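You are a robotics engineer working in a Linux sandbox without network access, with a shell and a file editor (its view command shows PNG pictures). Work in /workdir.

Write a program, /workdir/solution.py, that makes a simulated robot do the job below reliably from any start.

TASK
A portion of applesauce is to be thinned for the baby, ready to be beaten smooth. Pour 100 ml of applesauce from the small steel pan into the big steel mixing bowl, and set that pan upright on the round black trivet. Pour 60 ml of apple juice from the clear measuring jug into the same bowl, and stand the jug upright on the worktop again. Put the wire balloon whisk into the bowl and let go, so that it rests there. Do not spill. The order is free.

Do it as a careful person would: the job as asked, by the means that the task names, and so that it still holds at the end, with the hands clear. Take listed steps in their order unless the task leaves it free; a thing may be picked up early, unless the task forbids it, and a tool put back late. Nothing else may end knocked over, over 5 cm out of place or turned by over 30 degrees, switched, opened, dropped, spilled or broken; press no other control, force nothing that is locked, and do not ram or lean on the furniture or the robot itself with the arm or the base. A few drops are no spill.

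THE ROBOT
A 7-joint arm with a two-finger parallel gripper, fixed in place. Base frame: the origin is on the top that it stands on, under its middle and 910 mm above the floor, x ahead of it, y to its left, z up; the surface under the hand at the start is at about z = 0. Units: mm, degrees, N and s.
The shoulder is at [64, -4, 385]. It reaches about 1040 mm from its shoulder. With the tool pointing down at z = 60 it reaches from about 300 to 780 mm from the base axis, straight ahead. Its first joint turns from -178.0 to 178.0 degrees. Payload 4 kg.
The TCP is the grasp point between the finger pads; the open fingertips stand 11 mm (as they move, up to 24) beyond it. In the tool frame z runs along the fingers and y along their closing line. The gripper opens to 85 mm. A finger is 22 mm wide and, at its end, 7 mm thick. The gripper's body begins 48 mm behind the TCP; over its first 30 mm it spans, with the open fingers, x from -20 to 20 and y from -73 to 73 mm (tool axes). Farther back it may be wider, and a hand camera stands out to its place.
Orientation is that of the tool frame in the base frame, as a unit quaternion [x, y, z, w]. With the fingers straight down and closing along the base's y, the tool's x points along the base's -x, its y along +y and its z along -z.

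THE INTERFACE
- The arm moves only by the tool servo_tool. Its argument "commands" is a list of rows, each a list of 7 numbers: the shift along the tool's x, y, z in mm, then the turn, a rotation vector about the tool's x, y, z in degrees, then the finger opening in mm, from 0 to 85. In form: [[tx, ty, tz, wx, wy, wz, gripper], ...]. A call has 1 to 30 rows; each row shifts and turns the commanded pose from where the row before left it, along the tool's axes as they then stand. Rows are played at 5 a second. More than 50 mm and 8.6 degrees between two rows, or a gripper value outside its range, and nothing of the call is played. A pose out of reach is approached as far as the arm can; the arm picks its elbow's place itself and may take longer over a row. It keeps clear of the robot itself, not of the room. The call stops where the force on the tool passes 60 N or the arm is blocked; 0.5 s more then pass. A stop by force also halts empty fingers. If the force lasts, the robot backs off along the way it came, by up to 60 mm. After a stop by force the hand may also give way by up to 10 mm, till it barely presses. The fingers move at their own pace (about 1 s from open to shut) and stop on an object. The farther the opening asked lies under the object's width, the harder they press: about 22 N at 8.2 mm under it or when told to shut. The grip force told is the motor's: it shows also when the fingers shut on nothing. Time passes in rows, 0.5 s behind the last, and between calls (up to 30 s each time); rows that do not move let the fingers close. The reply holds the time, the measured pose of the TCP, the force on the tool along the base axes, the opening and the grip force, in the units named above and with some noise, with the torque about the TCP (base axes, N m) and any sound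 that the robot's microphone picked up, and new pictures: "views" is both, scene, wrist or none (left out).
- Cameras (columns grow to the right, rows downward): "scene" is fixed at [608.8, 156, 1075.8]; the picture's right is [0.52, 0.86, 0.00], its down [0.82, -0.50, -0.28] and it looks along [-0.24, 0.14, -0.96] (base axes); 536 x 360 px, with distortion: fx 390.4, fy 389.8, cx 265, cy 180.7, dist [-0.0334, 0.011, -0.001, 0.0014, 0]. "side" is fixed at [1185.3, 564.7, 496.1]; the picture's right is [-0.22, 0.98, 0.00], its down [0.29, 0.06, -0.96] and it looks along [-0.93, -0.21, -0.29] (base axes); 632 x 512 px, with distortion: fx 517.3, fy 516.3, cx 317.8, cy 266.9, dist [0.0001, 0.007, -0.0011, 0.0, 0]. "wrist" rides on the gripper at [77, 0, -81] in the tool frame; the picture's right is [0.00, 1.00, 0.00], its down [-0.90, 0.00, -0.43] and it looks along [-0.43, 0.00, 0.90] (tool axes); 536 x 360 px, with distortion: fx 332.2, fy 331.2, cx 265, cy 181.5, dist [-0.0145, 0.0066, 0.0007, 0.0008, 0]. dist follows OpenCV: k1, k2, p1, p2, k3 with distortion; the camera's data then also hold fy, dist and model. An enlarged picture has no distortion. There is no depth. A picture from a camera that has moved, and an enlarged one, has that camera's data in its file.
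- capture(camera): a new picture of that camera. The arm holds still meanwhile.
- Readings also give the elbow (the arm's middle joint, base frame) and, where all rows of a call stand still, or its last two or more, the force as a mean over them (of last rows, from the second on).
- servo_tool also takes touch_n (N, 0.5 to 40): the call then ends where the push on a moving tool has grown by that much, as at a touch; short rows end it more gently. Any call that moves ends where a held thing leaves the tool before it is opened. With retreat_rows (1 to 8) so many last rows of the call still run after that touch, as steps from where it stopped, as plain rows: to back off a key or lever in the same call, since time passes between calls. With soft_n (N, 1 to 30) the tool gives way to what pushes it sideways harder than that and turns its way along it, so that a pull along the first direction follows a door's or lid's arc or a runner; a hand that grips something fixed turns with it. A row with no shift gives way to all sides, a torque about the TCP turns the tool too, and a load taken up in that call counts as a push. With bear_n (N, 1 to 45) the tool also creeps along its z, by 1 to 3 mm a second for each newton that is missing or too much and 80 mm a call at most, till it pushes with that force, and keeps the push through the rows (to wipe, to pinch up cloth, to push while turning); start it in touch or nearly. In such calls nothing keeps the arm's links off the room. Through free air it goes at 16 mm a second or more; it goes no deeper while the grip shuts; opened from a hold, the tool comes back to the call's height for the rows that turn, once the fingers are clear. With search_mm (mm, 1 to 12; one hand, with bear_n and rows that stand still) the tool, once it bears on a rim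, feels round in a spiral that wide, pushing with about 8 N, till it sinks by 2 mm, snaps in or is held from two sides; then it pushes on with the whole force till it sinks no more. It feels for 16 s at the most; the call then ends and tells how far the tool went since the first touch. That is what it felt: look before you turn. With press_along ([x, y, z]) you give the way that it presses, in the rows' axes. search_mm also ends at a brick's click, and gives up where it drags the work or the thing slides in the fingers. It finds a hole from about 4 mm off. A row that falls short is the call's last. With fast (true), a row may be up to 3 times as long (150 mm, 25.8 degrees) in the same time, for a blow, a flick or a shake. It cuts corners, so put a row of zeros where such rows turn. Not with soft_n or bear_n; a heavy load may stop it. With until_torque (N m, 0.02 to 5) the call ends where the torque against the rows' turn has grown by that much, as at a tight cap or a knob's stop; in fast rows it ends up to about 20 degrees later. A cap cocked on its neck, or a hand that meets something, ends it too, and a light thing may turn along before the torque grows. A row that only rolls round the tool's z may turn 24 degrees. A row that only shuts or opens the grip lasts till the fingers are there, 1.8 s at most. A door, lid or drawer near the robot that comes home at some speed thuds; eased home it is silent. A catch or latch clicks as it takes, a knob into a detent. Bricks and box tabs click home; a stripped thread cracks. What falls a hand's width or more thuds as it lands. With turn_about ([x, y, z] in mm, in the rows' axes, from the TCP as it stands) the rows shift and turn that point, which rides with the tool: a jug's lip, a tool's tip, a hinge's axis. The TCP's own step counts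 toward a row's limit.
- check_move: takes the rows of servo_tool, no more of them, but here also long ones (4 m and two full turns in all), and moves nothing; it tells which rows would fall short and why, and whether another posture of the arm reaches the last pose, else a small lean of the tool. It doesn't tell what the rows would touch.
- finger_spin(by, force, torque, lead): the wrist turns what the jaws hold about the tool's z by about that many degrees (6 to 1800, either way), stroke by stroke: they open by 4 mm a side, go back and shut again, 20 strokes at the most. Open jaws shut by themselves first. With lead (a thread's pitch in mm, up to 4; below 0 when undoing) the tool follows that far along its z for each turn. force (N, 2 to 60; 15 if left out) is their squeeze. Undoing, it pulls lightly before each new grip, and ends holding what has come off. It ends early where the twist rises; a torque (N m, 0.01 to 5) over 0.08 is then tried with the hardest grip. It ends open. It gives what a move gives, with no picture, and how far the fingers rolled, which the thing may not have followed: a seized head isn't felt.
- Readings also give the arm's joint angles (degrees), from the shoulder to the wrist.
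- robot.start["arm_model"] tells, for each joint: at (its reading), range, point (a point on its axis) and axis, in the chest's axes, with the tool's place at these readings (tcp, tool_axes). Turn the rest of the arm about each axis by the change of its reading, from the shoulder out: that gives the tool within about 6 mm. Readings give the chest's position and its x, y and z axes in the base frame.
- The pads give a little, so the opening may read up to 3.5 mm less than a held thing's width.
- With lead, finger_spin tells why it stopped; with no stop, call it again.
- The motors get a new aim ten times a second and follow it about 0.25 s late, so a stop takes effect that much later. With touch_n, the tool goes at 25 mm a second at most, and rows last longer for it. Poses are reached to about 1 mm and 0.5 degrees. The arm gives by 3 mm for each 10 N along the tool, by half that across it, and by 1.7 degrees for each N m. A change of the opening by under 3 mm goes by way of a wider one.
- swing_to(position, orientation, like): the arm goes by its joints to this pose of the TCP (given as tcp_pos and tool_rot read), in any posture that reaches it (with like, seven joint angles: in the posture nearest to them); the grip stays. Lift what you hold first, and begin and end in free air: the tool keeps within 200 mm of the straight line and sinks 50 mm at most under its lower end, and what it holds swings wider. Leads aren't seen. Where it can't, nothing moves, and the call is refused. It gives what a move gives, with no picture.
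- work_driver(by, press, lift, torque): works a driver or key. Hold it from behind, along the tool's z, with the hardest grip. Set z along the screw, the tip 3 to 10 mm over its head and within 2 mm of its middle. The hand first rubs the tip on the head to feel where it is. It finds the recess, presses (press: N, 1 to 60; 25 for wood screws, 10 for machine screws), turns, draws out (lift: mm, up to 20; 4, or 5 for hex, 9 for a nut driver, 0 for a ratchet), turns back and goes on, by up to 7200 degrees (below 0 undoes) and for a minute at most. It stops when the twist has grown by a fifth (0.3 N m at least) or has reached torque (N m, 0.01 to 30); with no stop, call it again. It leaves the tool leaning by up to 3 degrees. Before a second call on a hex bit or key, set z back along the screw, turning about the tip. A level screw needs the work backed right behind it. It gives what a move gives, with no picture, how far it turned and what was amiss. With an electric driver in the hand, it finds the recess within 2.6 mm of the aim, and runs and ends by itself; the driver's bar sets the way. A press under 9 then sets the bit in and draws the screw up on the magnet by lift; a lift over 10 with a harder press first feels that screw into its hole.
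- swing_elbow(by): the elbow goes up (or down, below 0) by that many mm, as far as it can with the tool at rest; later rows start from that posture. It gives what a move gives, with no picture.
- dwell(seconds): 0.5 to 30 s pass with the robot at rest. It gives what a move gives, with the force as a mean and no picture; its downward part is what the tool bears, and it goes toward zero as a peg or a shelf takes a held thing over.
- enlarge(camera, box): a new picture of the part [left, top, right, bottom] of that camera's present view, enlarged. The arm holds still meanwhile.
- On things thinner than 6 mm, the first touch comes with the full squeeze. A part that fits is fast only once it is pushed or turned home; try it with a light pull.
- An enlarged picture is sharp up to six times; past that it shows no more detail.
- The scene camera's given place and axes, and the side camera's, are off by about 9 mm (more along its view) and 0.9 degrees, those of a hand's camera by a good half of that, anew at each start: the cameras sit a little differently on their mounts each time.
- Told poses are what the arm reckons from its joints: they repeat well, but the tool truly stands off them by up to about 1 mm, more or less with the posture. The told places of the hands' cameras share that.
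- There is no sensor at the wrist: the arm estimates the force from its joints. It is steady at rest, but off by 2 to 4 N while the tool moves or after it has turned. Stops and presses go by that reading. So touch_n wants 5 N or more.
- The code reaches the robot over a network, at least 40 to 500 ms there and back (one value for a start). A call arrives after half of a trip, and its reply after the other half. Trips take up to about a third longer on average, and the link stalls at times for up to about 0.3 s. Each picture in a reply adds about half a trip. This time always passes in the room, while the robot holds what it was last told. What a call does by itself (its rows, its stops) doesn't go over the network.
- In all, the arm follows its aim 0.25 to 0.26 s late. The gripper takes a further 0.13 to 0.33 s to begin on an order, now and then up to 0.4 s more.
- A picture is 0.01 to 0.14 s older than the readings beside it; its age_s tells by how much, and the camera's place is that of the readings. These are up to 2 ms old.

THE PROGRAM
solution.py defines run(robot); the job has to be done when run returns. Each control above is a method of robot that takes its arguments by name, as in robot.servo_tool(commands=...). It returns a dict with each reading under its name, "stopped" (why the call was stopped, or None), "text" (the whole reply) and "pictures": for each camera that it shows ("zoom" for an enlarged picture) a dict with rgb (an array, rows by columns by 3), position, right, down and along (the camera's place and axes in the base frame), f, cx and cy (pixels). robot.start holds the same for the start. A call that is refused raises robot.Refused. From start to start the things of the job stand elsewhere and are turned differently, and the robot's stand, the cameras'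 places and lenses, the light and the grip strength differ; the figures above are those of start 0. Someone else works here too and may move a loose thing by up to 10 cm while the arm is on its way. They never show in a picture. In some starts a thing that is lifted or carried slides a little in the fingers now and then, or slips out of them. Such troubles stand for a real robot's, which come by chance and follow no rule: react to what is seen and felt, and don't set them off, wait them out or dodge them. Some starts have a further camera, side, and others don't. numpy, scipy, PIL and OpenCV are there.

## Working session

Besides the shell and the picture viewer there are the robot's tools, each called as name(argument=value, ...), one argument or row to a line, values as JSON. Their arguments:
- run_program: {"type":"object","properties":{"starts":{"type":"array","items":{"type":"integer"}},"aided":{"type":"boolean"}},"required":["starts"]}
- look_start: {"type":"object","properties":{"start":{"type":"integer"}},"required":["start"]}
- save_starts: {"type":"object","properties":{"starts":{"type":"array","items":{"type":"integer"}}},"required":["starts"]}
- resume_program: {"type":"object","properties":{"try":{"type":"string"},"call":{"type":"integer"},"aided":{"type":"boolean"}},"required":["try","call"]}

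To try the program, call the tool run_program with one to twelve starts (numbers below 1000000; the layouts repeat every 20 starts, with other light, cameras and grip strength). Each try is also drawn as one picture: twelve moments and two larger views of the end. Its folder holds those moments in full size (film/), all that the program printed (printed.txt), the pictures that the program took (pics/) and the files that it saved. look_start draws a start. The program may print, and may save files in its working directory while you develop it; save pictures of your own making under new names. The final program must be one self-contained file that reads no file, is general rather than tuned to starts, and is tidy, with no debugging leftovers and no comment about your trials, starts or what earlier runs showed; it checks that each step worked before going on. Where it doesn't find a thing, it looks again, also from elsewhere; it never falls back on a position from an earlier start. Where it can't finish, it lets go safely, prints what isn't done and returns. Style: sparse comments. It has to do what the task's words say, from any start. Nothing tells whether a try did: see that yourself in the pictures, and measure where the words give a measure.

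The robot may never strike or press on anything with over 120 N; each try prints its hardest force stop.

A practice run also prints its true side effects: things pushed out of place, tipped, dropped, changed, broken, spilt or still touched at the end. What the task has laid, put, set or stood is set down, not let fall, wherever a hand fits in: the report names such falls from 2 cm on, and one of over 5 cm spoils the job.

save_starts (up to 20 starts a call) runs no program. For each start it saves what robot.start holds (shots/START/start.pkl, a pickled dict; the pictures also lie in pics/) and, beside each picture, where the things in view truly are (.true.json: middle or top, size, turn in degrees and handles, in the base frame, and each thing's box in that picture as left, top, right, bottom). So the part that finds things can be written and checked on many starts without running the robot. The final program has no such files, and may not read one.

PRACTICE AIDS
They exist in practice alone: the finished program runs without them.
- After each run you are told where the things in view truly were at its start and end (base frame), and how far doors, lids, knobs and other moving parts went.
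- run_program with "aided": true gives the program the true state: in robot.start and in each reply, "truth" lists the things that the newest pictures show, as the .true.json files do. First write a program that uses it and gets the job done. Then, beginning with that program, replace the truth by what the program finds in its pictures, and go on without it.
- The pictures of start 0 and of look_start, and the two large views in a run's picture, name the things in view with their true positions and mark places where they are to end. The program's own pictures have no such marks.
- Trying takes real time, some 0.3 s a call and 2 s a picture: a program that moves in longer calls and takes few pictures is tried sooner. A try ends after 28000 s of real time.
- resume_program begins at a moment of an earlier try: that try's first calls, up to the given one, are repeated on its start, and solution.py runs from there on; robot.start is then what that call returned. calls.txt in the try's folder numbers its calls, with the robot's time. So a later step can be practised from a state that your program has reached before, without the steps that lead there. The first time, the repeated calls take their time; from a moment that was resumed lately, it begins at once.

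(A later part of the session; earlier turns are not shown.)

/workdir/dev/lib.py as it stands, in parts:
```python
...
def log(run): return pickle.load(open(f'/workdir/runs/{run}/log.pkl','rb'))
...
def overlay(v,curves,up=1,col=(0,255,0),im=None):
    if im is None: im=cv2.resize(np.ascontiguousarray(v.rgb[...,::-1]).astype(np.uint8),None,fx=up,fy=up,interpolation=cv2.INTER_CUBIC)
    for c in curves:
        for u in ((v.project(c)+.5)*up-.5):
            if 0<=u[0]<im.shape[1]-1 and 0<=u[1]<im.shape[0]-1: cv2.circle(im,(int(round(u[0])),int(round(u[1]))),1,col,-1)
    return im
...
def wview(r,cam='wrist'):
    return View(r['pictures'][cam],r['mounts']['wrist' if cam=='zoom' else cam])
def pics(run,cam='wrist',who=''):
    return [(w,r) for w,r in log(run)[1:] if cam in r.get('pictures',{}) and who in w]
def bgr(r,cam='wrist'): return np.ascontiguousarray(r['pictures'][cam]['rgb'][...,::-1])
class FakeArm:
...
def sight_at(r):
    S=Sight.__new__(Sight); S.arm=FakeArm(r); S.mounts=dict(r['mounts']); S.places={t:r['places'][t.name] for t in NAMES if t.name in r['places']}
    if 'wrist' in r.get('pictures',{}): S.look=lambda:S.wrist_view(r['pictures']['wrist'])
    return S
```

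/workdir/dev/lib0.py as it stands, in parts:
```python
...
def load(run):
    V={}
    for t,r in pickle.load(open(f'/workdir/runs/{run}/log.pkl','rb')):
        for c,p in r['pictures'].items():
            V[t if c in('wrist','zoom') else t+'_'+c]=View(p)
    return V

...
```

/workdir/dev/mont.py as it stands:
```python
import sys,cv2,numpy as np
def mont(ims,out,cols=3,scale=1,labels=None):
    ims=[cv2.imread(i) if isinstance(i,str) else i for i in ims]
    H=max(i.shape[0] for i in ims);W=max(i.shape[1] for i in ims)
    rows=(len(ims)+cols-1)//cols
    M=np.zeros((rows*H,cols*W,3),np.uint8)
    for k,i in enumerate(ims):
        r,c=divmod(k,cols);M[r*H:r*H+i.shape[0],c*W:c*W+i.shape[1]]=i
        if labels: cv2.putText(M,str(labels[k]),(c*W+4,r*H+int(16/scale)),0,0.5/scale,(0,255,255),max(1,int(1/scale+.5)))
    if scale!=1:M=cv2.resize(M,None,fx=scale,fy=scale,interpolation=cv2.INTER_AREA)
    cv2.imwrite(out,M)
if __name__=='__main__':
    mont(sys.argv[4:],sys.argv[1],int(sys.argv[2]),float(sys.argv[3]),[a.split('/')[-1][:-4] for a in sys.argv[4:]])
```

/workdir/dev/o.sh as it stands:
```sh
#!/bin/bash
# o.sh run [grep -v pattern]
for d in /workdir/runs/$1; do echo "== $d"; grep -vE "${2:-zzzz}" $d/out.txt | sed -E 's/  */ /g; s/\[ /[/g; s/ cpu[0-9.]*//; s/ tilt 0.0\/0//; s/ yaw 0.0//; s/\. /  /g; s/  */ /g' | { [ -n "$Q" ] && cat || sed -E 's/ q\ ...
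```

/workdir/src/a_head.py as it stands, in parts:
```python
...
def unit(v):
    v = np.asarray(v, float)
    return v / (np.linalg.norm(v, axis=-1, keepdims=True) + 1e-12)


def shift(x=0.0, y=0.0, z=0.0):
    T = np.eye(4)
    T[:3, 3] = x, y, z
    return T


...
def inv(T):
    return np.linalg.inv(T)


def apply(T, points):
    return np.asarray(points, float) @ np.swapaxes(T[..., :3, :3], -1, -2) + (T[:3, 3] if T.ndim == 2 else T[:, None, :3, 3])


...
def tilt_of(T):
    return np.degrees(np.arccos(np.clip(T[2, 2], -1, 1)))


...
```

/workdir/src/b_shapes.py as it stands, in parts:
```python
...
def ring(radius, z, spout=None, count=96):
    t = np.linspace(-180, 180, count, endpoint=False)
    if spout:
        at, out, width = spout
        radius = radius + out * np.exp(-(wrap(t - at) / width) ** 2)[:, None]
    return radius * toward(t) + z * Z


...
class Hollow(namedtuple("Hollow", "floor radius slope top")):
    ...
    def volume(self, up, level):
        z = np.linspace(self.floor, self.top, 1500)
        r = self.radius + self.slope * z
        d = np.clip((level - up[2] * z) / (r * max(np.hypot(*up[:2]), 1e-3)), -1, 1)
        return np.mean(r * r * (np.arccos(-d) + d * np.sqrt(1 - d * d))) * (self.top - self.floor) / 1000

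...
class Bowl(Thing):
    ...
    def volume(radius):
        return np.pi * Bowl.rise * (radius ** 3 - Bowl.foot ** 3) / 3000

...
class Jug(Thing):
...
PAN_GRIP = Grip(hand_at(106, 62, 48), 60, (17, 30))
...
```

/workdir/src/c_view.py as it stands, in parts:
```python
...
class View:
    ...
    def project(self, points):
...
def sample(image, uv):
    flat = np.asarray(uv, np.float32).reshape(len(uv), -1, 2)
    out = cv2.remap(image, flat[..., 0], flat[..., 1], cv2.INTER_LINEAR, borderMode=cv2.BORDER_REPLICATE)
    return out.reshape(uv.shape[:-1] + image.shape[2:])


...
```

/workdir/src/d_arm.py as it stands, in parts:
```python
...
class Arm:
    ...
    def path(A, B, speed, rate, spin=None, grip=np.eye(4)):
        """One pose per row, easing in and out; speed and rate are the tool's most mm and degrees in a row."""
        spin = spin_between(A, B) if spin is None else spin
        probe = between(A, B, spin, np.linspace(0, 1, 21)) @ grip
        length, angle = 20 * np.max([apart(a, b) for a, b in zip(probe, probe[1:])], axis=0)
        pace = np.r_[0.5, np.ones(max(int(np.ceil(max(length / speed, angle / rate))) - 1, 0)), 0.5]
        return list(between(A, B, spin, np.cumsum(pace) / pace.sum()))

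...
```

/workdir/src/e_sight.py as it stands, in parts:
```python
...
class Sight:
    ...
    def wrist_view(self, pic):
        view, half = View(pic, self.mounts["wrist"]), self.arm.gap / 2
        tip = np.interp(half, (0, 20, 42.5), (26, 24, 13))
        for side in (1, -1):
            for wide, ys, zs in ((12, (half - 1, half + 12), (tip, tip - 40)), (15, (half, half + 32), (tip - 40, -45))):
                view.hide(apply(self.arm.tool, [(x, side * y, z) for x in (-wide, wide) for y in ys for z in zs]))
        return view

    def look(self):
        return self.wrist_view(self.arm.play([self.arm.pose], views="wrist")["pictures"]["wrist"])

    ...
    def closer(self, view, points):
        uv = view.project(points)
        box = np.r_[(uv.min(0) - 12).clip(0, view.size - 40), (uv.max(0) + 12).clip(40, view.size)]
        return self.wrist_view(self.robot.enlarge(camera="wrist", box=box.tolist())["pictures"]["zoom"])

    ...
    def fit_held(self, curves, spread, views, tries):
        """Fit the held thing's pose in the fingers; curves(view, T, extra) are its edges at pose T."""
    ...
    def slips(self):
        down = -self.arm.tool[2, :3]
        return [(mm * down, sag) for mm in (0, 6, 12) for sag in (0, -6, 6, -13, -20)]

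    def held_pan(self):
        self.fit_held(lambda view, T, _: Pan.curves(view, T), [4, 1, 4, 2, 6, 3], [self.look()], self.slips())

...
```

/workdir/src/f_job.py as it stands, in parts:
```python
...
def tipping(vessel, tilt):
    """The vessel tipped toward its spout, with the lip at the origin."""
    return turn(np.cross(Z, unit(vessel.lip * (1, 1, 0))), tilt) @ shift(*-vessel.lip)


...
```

View /tmp/m.png

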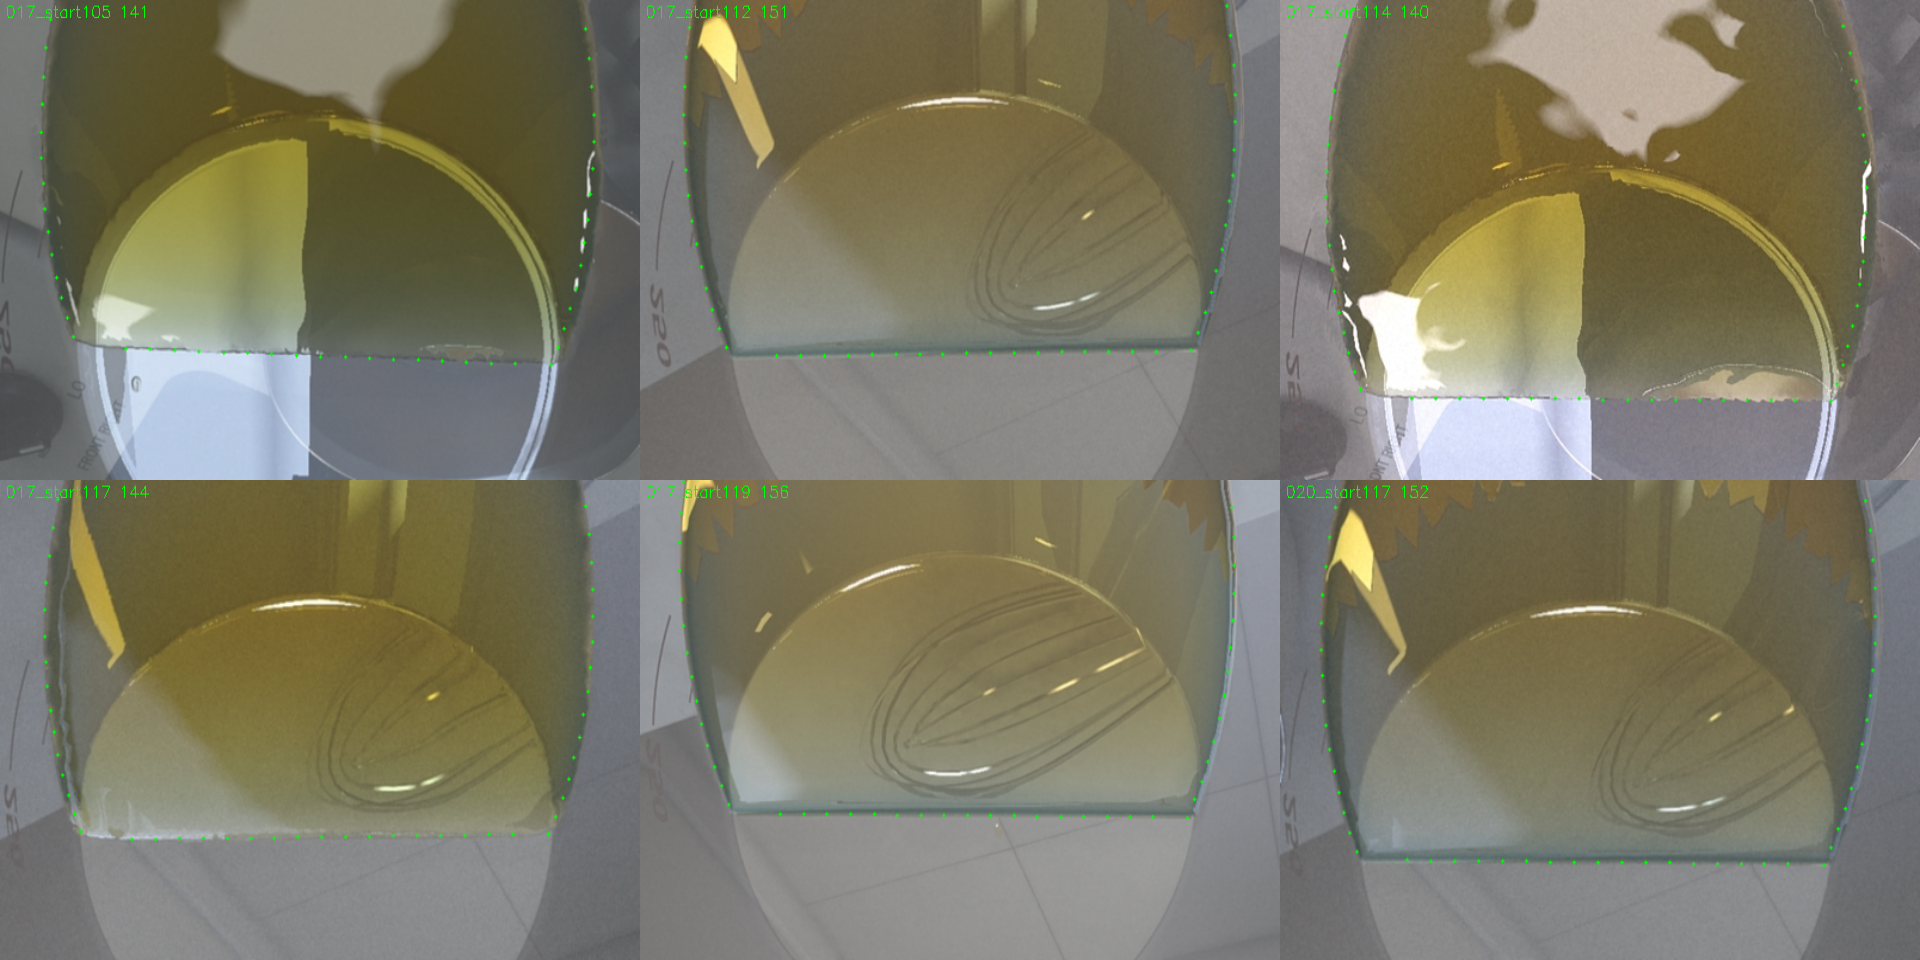

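```bash
cd /workdir/dev; cat > t23.py <<'E'
from lib import *
rows=[]
for run in ('017_start117','020_start117','017_start114','017_start103','017_start105'):
    P=[(w,r) for w,r in pics(run,who='held_jug')][:4]
    L=log(run)
    print(run,[(r['n'],round(r['time']),np.round(r['tcp_pos']).tolist()) for w,r in P], [l[:40] for l in open(f'/workdir/runs/{run}/out.txt') if 'bring_to' in l][-1])
    rows.append(np.hstack([bgr(r)[:280,50:490] for w,r in P]))
cv2.imwrite('/tmp/m.png',np.vstack(rows))
E
python3 t23.py
```

```text
017_start117 [(96, 238, [374.0, 542.0, 155.0]), (99, 245, [446.0, 310.0, 295.0]), (103, 251, [426.0, 322.0, 314.0]), (105, 257, [406.0, 333.0, 310.0])]   #98 t244 cpu0.3 bring_to_bowl -30 q[ 1
020_start117 [(79, 208, [375.0, 540.0, 155.0]), (82, 215, [448.0, 311.0, 295.0]), (86, 221, [430.0, 322.0, 314.0]), (88, 227, [407.0, 334.0, 310.0])]   #81 t214 cpu0.2 bring_to_bowl -30 q[ 1
017_start114 [(122, 280, [282.0, 583.0, 155.0]), (125, 288, [232.0, 527.0, 295.0]), (129, 294, [243.0, 507.0, 314.0]), (131, 300, [256.0, 484.0, 310.0])]   #124 t287 cpu0.3 bring_to_bowl 120 q[ 
017_start103 [(107, 277, [346.0, 556.0, 155.0]), (110, 285, [430.0, 289.0, 295.0]), (114, 292, [415.0, 301.0, 313.0]), (116, 298, [394.0, 321.0, 308.0])]   #109 t284 cpu0.3 bring_to_bowl -40 q[ 
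017_start105 [(83, 212, [320.0, 582.0, 154.0]), (86, 219, [232.0, 527.0, 294.0]), (90, 225, [243.0, 507.0, 312.0]), (92, 231, [257.0, 483.0, 309.0])]   #85 t219 cpu0.3 bring_to_bowl 120 q[  
```

View /tmp/m.png

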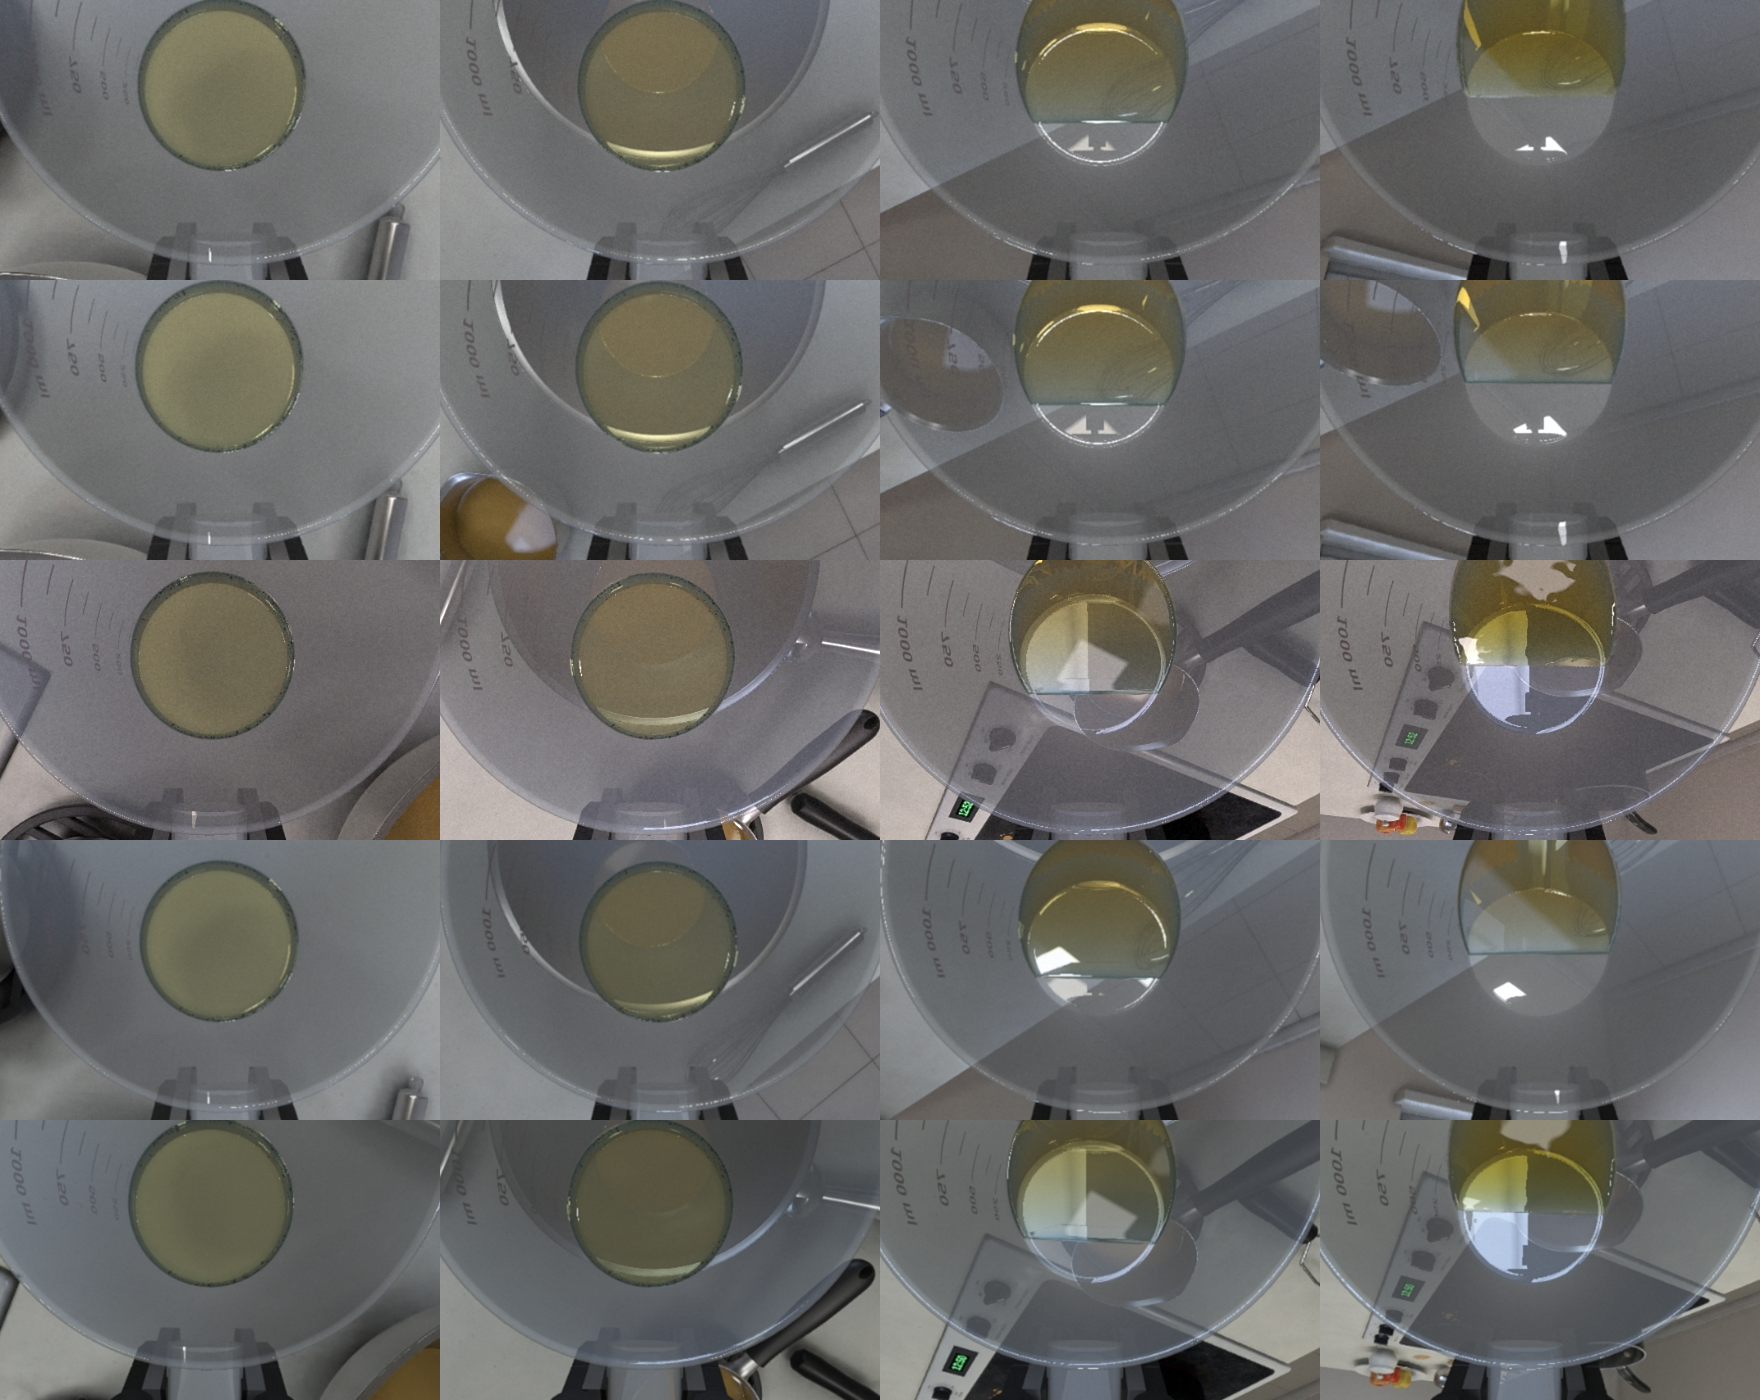

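```bash
cd /workdir/dev; cat > t24.py <<'E'
from lib import *
D=pickle.load(open('/tmp/juice.pkl','rb'))
def held_jug(self, volume, R, zf, free):
        hollow, pose = Jug.hollow, self.arm.pose
        level = hollow.level(pose[2, :3], volume)
        wall = hollow.shore(pose[2, :3], level)[0]
        centre = (wall.min(0) + wall.max(0)) / 2
        centre += (level - pose[2, :3] @ centre) * pose[2, :3]
        rim = ring(Jug.radius, Jug.height, count=144)[28:-27]
        def curves(view, T, extra):
            shore = hollow.shore(T[2, :3], T[2, :3] @ centre + extra[0])
            return [apply(T, c) for c in (rim, ring(R+extra[1],zf,count=144)[42:-41], *shore)]
        views = [self.look()]
        views.append(self.closer(views[0], apply(pose, wall)))
        rise,dr = self.fit_held(curves, [3, 1, 3, 2, 6, 2, 5,free], views, self.slips())
        up = self.arm.pose[2, :3]
        return hollow.volume(up, up @ centre + rise),dr,overlay(views[1],[c[::2] for c in curves(0,self.arm.pose,(rise,dr))])
seen=set();ims=[]
for run,r0,r,vol in D:
    if run in seen: continue
    seen.add(run); s=f'{run} {vol:.1f}'
    for free in (2,0.01):
        S=sight_at(r0); v=S.wrist_view(r['pictures']['zoom']); S.closer=lambda *a:v
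        new,dr,im=held_jug(S,150,47.5,4,free)
        s+=f' | {new:.1f} dr {dr:.2f} tilt {tilt_of(S.arm.pose):.1f}'
    print(s,[t.get('tilt') for t in r0['truth'] if 'jug' in t['name']],flush=True)
    if run in ('017_start103','017_start119','017_start109','016_start1','017_start114','017_start102'): ims.append(im)
cv2.imwrite('/tmp/m.png',np.vstack([np.hstack(ims[:3]),np.hstack(ims[3:])]))
E
python3 t24.py
```

```text
016_start1 142.3 | 141.7 dr 0.68 tilt 55.6 | 140.1 dr 0.00 tilt 56.1 [55]
016_start11 152.9 | 152.3 dr 0.01 tilt 55.7 | 152.3 dr 0.00 tilt 55.7 [55]
016_start13 150.9 | 151.1 dr -0.09 tilt 55.5 | 151.3 dr -0.00 tilt 55.5 [55]
017_start102 151.3 | 151.4 dr -0.27 tilt 55.0 | 151.8 dr -0.00 tilt 54.9 [54]
017_start103 144.2 | 136.2 dr 0.38 tilt 55.5 | 135.5 dr 0.00 tilt 55.7 [55]
017_start105 141.3 | 137.8 dr -2.74 tilt 56.7 | 148.0 dr 0.00 tilt 55.4 [56]
017_start108 150.4 | 150.8 dr -0.57 tilt 55.5 | 151.6 dr -0.00 tilt 55.3 [55]
017_start109 149.9 | 145.0 dr 1.10 tilt 55.1 | 144.0 dr 0.00 tilt 56.2 [55]
017_start110 150.6 | 151.6 dr -0.21 tilt 55.1 | 152.0 dr -0.00 tilt 54.9 [54]
017_start112 150.9 | 150.7 dr -0.39 tilt 55.5 | 151.5 dr -0.00 tilt 55.2 [55]
017_start114 140.1 | 141.7 dr -2.56 tilt 56.8 | 147.9 dr -0.00 tilt 55.5 [56]
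017_start115 152.1 | 152.1 dr 0.34 tilt 54.6 | 151.5 dr 0.00 tilt 54.8 [54]
017_start117 143.7 | 140.8 dr 1.46 tilt 55.0 | 140.0 dr 0.00 tilt 56.0 [55]
017_start118 151.5 | 152.0 dr -0.17 tilt 55.8 | 152.4 dr -0.00 tilt 55.7 [55]
017_start119 156.3 | 155.7 dr 0.89 tilt 54.2 | 151.9 dr 0.00 tilt 54.8 [55]
020_start102 151.6 | 151.3 dr -0.16 tilt 56.0 | 151.6 dr -0.00 tilt 55.9 [55]
020_start105 144.9 | 157.5 dr -3.18 tilt 56.7 | 145.4 dr -0.00 tilt 54.8 [56]
020_start110 150.7 | 150.8 dr -0.37 tilt 55.1 | 151.4 dr -0.00 tilt 54.9 [54]
020_start114 142.7 | 143.6 dr -2.11 tilt 56.8 | 147.9 dr -0.00 tilt 55.4 [56]
020_start117 151.8 | 151.4 dr -0.08 tilt 55.1 | 151.6 dr -0.00 tilt 55.1 [55]
020_start118 151.7 | 151.9 dr -0.21 tilt 55.3 | 152.5 dr -0.00 tilt 55.1 [55]
```

View /tmp/m.png

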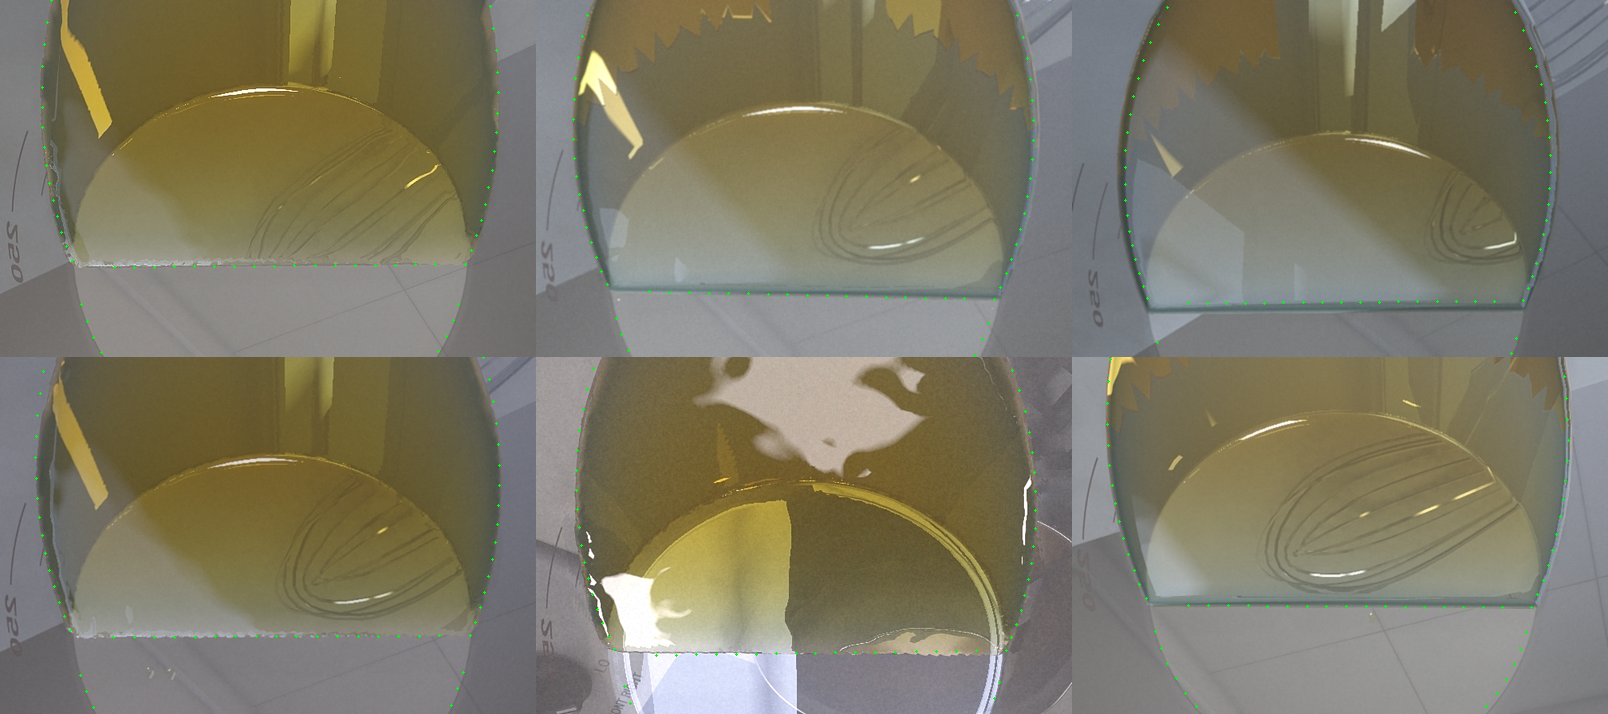

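```bash
cd /workdir/dev; cat > t25.py <<'E'
from lib import *
import os
def stats(S,view):
        bowl = S.places[Bowl]
        radii = np.arange(40, 90, 0.1)
        colours = sample(view.smooth, view.project(apply(bowl, [Bowl.shore(radius) for radius in radii])))
        orange = np.maximum.accumulate(colours[::-1] @ (1, 0, -1))[::-1]
        d=ndimage.gaussian_filter1d(orange, 4, axis=0, order=1)
        k=d.argmin(0); edge = radii[k]
        circle = least_squares(lambda x: ring(1, 1) @ x - edge, np.median(edge) * Z, loss="cauchy", f_scale=0.3)
        i=np.arange(96); g=colours.sum(2)
        rimdark=np.median(g[k-12,i]/g[(k-60).clip(0),i])
        return f"r {circle.x[2]:.1f} V {0.000952*(circle.x[2]**3-54.7**3):.0f} off {np.hypot(*circle.x[:2]):.1f} in.7 {np.mean(np.abs(circle.fun) < 0.7):.2f} in.25 {np.mean(np.abs(circle.fun) < 0.25):.2f} med {np.median(np.abs(circle.fun)):.2f} dark {rimdark:.2f}"
for d in sorted(glob.glob('/workdir/runs/01[789]*')+glob.glob('/workdir/runs/020*')):
    run=os.path.basename(d); L=log(run)
    for k,(w,r) in enumerate(L):
        if k and 'zoom' in r.get('pictures',{}) and 'sauce_in' in w:
            S=sight_at(L[k-1][1]); tl=max(t.get('tilt',0) for _,q in L[k-10:k] for t in q.get('truth',[]) if 'pan' in t['name'])
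            print(run,k,tl,stats(S,wview(r,'zoom')))
# clearance
rim=np.concatenate([ring(r,z,count=240) for r,z in ((129.6,124.7),(123,123),(120,110),(112,85))])
body=np.concatenate([ring(Jug.foot+Jug.slope*z,z,count=72) for z in np.arange(0,146,3)])
from scipy.spatial import cKDTree
tree=cKDTree(rim)
for ahead in (-12,-25,-35):
    out=[]
    for t in (0,10,20,30,40,45,50,56,62,70,78):
        for z in range(320,130,-1):
            T=shift(z=z)@shift(*(ahead*unit(Jug.lip*(1,1,0))))@tipping(Jug,t)
            if tree.query(apply(T,body))[0].min()<17: break
        out.append((t,z))
    print(ahead,out)
E
python3 t25.py
```

```text
017_start102 33 48 r 62.0 V 71 off 2.2 in.7 0.67 in.25 0.46 med 0.28 dark 1.00
017_start102 46 51 r 60.7 V 57 off 2.2 in.7 0.44 in.25 0.23 med 0.91 dark 0.94
017_start102 59 55 r 66.5 V 124 off 1.7 in.7 0.73 in.25 0.55 med 0.21 dark 1.00
017_start103 33 49 r 62.6 V 78 off 1.0 in.7 0.81 in.25 0.69 med 0.14 dark 0.99
017_start105 33 50 r 63.5 V 88 off 1.2 in.7 0.76 in.25 0.52 med 0.24 dark 1.00
017_start108 51 49 r 63.3 V 86 off 1.4 in.7 0.81 in.25 0.61 med 0.19 dark 1.01
017_start108 64 50 r 63.7 V 90 off 1.6 in.7 0.81 in.25 0.69 med 0.18 dark 0.96
017_start109 48 48 r 62.2 V 73 off 1.7 in.7 0.66 in.25 0.45 med 0.28 dark 1.02
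017_start109 61 50 r 60.8 V 59 off 2.0 in.7 0.43 in.25 0.27 med 0.87 dark 0.96
017_start109 74 55 r 66.3 V 121 off 1.3 in.7 0.71 in.25 0.50 med 0.25 dark 0.98
017_start110 33 48 r 62.3 V 74 off 1.5 in.7 0.69 in.25 0.60 med 0.16 dark 0.98
017_start110 46 51 r 61.0 V 60 off 1.3 in.7 0.45 in.25 0.24 med 0.84 dark 0.95
017_start110 59 55 r 59.9 V 49 off 2.7 in.7 0.44 in.25 0.25 med 0.90 dark 0.89
017_start112 33 49 r 63.2 V 85 off 1.5 in.7 0.74 in.25 0.55 med 0.20 dark 1.01
017_start112 46 50 r 64.4 V 98 off 1.1 in.7 0.78 in.25 0.58 med 0.20 dark 1.01
017_start114 33 48 r 62.1 V 72 off 2.0 in.7 0.71 in.25 0.54 med 0.21 dark 1.01
017_start114 46 51 r 60.9 V 59 off 1.6 in.7 0.54 in.25 0.38 med 0.51 dark 0.93
017_start114 59 55 r 59.3 V 42 off 3.6 in.7 0.47 in.25 0.18 med 0.77 dark 0.88
017_start114 72 61 r 69.1 V 159 off 1.1 in.7 0.81 in.25 0.60 med 0.16 dark 0.99
017_start115 45 49 r 63.2 V 84 off 1.9 in.7 0.68 in.25 0.48 med 0.29 dark 1.03
017_start117 33 49 r 63.4 V 86 off 0.9 in.7 0.76 in.25 0.46 med 0.30 dark 1.06
017_start117 46 50 r 63.9 V 93 off 1.3 in.7 0.78 in.25 0.61 med 0.19 dark 0.98
017_start118 33 49 r 63.0 V 82 off 1.4 in.7 0.75 in.25 0.56 med 0.22 dark 1.01
017_start118 46 50 r 61.9 V 70 off 1.5 in.7 0.44 in.25 0.23 med 0.95 dark 1.06
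017_start118 59 53 r 57.8 V 28 off 2.4 in.7 0.41 in.25 0.22 med 1.10 dark 0.90
017_start118 72 59 r 68.3 V 148 off 0.9 in.7 0.81 in.25 0.62 med 0.20 dark 0.99
017_start119 33 48 r 62.0 V 71 off 1.2 in.7 0.73 in.25 0.46 med 0.28 dark 1.01
017_start119 46 52 r 65.2 V 108 off 1.1 in.7 0.75 in.25 0.61 med 0.15 dark 0.96
018_start110 33 48 r 62.3 V 74 off 1.0 in.7 0.71 in.25 0.66 med 0.15 dark 0.99
018_start117 33 48 r 62.6 V 77 off 1.3 in.7 0.70 in.25 0.57 med 0.23 dark 1.04
018_start118 33 49 r 62.9 V 81 off 1.6 in.7 0.80 in.25 0.52 med 0.24 dark 1.01
019_start114 43 48 r 62.0 V 71 off 1.6 in.7 0.73 in.25 0.56 med 0.21 dark 1.01
019_start118 43 49 r 63.6 V 89 off 1.6 in.7 0.74 in.25 0.54 med 0.21 dark 1.00
019_start118 57 51 r 64.3 V 97 off 1.5 in.7 0.78 in.25 0.55 med 0.21 dark 0.98
020_start110 33 47 r 61.1 V 61 off 1.2 in.7 0.68 in.25 0.64 med 0.16 dark 1.00
020_start117 33 49 r 63.3 V 86 off 1.5 in.7 0.70 in.25 0.53 med 0.24 dark 1.04
020_start118 33 52 r 64.6 V 101 off 1.4 in.7 0.80 in.25 0.57 med 0.20 dark 1.02
-12 [(0, 286), (10, 270), (20, 258), (30, 248), (40, 238), (45, 230), (50, 218), (56, 200), (62, 184), (70, 165), (78, 148)]
-25 [(0, 286), (10, 272), (20, 262), (30, 253), (40, 239), (45, 224), (50, 209), (56, 193), (62, 178), (70, 161), (78, 146)]
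-35 [(0, 286), (10, 274), (20, 265), (30, 256), (40, 232), (45, 216), (50, 202), (56, 187), (62, 174), (70, 158), (78, 144)]
```

```bash
cd /workdir/dev; sh o.sh 018_start105 | tail -9; cat > t26.py <<'E'
from lib import *
import os
for d in sorted(glob.glob('/workdir/runs/019*'))+['018_start105']:
    run=os.path.basename(d); s=''
    for w,r in pics(run):
        tl=[t.get('tilt',0) for t in r['truth'] if 'pan' in t['name']]
        if r['held'] and tl and tl[0]>20:
            S=sight_at(r); S.held_pan(); s+=f" {tilt_of(S.arm.pose):.1f}/{tl[0]}"
    print(run,s)
E
python3 t26.py; sh o.sh 017_start115 | sed -n 8,42p;  sh o.sh 017_start110 | sed -n 26,42p
```

```text
 #18 t62 take pan pitch 48 err [0.3 -0.6 -0 ] yaw 0.3 tilt 0.0/1 gap 24.8 F 38.9
 #20 t65 fit_held [] err [-1.5 0.5 -4.2] yaw 0.2 tilt 3.1/1 gap 24.8
 #22 t72 bring_to_bowl -20
 #23 t72 fit_held [] err [-1.6 -0.1 -3.4] tilt 0.4/2 gap 24.8
 #25 t73 watch mixing bowl 0.0 err [0.3 0.3 0 ]
 #26 t78 bring_to_bowl -70
 #27 t79 fit_held [] err [-1.8 1.7 -2.1] yaw 0.2 tilt 1.6/2 gap 24.8
 #29 t82 fit_held [] err [-0.7 2.7 -4.2] yaw 2.5 tilt 26.8/30 gap 24.8
end 32 93.8
019_start102  33.2/32
019_start110  29.3/29 51.8/50 51.1/50 51.1/50 51.7/50 51.2/50 29.8/30
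019_start112  33.8/31 30.1/29
019_start114  30.7/29 48.5/48 48.4/48 46.6/48 46.8/48 46.8/48 30.3/28
019_start117  29.5/30
019_start118  31.8/31 48.5/49 49.0/49 48.9/49 48.7/49 48.7/49 31.3/29 30.2/29 51.7/51 51.9/51 51.9/51 51.9/51 52.1/51 30.3/29
018_start105  26.8/30 53.3/54 34.8/34
 !! #29 t115 milk pan moved [477 3 49.] -101.0 -> [478 8 49.] -101.0 tilt 2
 #30 t118 take pan pitch 48 err [-2.4 -5.5 0 ] yaw -0.1 tilt 0.0/2 gap 24.8 F 38.8
 #32 t122 fit_held [] err [-0.5 0.2 -5.8] yaw -0.5 tilt 4.4/3 gap 24.8
 #34 t131 bring_to_bowl -30
 #35 t132 fit_held [] err [-0.2 -1.3 0.6] yaw 0.1 tilt 7.1/5 gap 24.8
 #37 t134 watch mixing bowl 0.0 err [1.1 -0.9 0 ]
 #39 t139 fit_held [] err [-0.6 -2.4 -2.3] yaw -2.1 tilt 30.2/29 gap 24.8
 #45 t156 sauce_in_bowl 93.0517467434084
applesauce in the bowl: 93 ml
 #46 t158 fit_held [] err [-2.4 -3.7 -2.9] yaw -2.4 tilt 1.7/2 gap 24.5
 #49 t166 fit_held [] err [-2.7 -0.1 1.7] yaw -3.7 tilt 4.9/3 gap 23.9
 #51 t167 watch trivet 0.0 err [1.3 -0.6 0 ]
 #53 t172 fit_held [] err [-6.9 0.8 -0 ] yaw -6.3 tilt 1.0/2 gap 23.9
 #56 t181 applesauce>set_down>let_go>withdraw: None ['out of reach, approached as far as the arm can: row 5 (row 5: joint 4 at its end (1 is at the shoulder); short'] F[0.6, -0.9, 0.0]
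 #57 t184 let_go
 #60 t196 find pan err [0.5 -2.1 0 ] yaw -0.9
 #62 t200 watch trivet 0.0 err [1.3 -0.6 0 ]
applesauce: the pan needs a fresh grip
 #64 t205 find mixing bowl err [0.8 -1 0 ]
 #66 t210 find pan err [0.3 -2.2 0 ] yaw -0.9
applesauce: the arm finds no clear way
 #68 t216 find mixing bowl err [1.2 -0.9 0 ]
 #70 t220 find pan err [-0.1 -2.8 0 ] yaw -0.6
applesauce: the arm finds no clear way
 #72 t228 find mixing bowl err [0.8 -0.8 0 ]
 #74 t232 find pan err [-0.2 -2.3 0 ] yaw -0.6
applesauce: the arm finds no clear way
 #76 t239 find mixing bowl err [1 -1.1 0 ]
 #78 t243 find pan err [0.3 -2.1 0 ] yaw -0.8
applesauce: the arm finds no clear way
 #80 t249 find mixing bowl err [0.9 -0.9 0 ]
 #82 t253 find pan err [-0.1 -2.8 0 ] yaw -0.5
applesauce: the arm finds no clear way
 #84 t260 find mixing bowl err [0.8 -0.9 0 ]
 #86 t264 find pan err [0.4 -2.1 0 ] yaw -0.8
 #49 t121 fit_held [] err [-1.7 -0.8 -1.3] yaw -1.0 tilt 1.9/2 gap 24.9
 #51 t122 watch mixing bowl 0.0 err [1.9 0.5 0 ]
 #53 t126 fit_held [] err [-1.3 -1.6 -1.5] yaw -1.8 tilt 31.4/30 gap 24.9
 #59 t142 sauce_in_bowl 66.04528408708197
applesauce in the bowl: 66 ml
 #60 t143 fit_held [] err [-3.6 -2.4 -2 ] yaw -2.5 tilt 2.8/2 gap 24.9
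 #63 t150 fit_held [] err [-4.1 3.6 -1.2] yaw -3.2 tilt 3.2/2 gap 24.9
 #65 t151 watch trivet 0.0 err [1.5 0.9 0 ]
 #67 t154 fit_held [] err [-5.3 3.8 -1.4] yaw -4.4 tilt 0.7/3 gap 24.9
 !! #69 t161 milk pan moved [110 538 70.] -104.0 -> [110 537 67.] -105.0 tilt 0
 #71 t166 let_go
 #74 t176 find pan err [-0.1 -0.4 0 ] yaw 0.2
 #76 t180 watch trivet 0.0 err [1.5 0.9 0 ]
applesauce: the pan needs a fresh grip
 #78 t183 find mixing bowl err [2 0.6 0 ]
 #80 t186 find pan err [0.3 -0.2 0 ] yaw -0.0
applesauce: the arm finds no clear way
```

```bash
cd /workdir/dev; cat > t27.py <<'E'
from lib import *
import os
for d in sorted(glob.glob('/workdir/runs/01[789]*')+glob.glob('/workdir/runs/020*')):
    run=os.path.basename(d); s=''
    for w,r in log(run)[1:]:
        tl=[t for t in r.get('truth',[]) if 'pan' in t['name']]
        if r['held'] and tl and tl[0].get('tilt',0)>40 and 'tcp_pos' in r:
            a=FakeArm(r); t=tl[0]['tilt']
            s+=f" {t}: nom {tilt_of(a.tool@inv(PAN_GRIP.tool))-t:+.1f} fit {tilt_of(a.pose)-t:+.1f} |"; last=tl[0]; F=r['grip_force']
    if s: print(run,round(F),s[:110])
print(last)
E
python3 t27.py
```

```text
017_start102 38  48: nom +0.4 fit +2.3 | 51: nom +0.4 fit +2.0 | 55: nom +0.7 fit +2.0 |
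017_start103 33  49: nom -0.7 fit +1.4 |
017_start105 40  50: nom +0.4 fit +0.4 |
017_start108 21  49: nom +0.1 fit +1.0 | 50: nom -0.8 fit +1.0 |
017_start109 42  48: nom -0.6 fit +2.0 | 50: nom -0.2 fit +2.3 | 55: nom -0.8 fit +1.5 |
017_start110 26  48: nom +0.1 fit +2.3 | 51: nom -0.2 fit +1.9 | 55: nom -0.6 fit +1.3 |
017_start112 29  49: nom +0.0 fit +1.0 | 50: nom +0.3 fit +1.0 |
017_start114 31  48: nom -0.1 fit +2.1 | 51: nom -0.3 fit +1.4 | 55: nom -0.4 fit +1.4 | 61: nom +0.2 fit +1.8 |
017_start115 39  49: nom -0.7 fit +1.1 |
017_start117 26  49: nom +0.7 fit +1.2 | 50: nom -0.1 fit +0.6 |
017_start118 23  49: nom -0.0 fit +1.4 | 50: nom -0.5 fit +1.3 | 53: nom -0.7 fit +1.1 | 59: nom -0.4 fit +1.0 |
017_start119 39  48: nom -0.2 fit +2.2 | 52: nom +0.0 fit +0.4 |
018_start102 38  48: nom +0.0 fit +1.9 |
018_start103 33  46: nom -0.0 fit -0.0 |
018_start105 40  54: nom +0.1 fit -4.0 |
018_start108 20  47: nom +0.1 fit +3.4 |
018_start109 42  53: nom +0.5 fit -0.0 |
018_start110 26  48: nom +0.5 fit +2.4 | 53: nom -0.4 fit -0.2 |
018_start112 29  51: nom +0.5 fit +0.8 |
018_start114 30  57: nom -0.2 fit +0.3 |
018_start117 27  48: nom +0.2 fit +1.9 | 52: nom -0.2 fit -1.0 |
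018_start118 23  49: nom -0.0 fit +1.1 | 51: nom +0.4 fit -0.7 |
019_start102 38  49: nom +0.6 fit +1.4 |
019_start110 26  50: nom +0.1 fit +0.2 | 50: nom +0.2 fit +0.3 | 50: nom +0.2 fit +0.3 | 50: nom +0.2 fit +0.3 | 50: nom +0.2 
019_start112 29  48: nom -0.1 fit +2.0 | 52: nom -0.6 fit +0.4 |
019_start114 31  48: nom -0.4 fit +1.9 | 48: nom -0.4 fit +1.9 | 48: nom -0.4 fit +1.9 | 48: nom -0.4 fit +1.9 | 48: nom -0.4 
019_start117 27  57: nom +0.4 fit -0.1 |
019_start118 23  49: nom +0.1 fit +1.1 | 49: nom +0.2 fit +1.2 | 49: nom +0.2 fit +1.2 | 49: nom +0.1 fit +1.1 | 49: nom +0.1 
020_start110 25  47: nom -0.6 fit +1.8 |
020_start117 27  49: nom +0.7 fit +2.3 |
020_start118 23  52: nom -0.5 fit +0.2 |
{'name': 'milk pan', 'centre': [404.0, 398.0, 202.0], 'size': [288.0, 145.0, 98.0], 'yaw': -31.0, 'tilt': 52, 'foot_top_z': [112.0, 292.0], 'handles': [[466.0, 337.0, 223.0]]}
```

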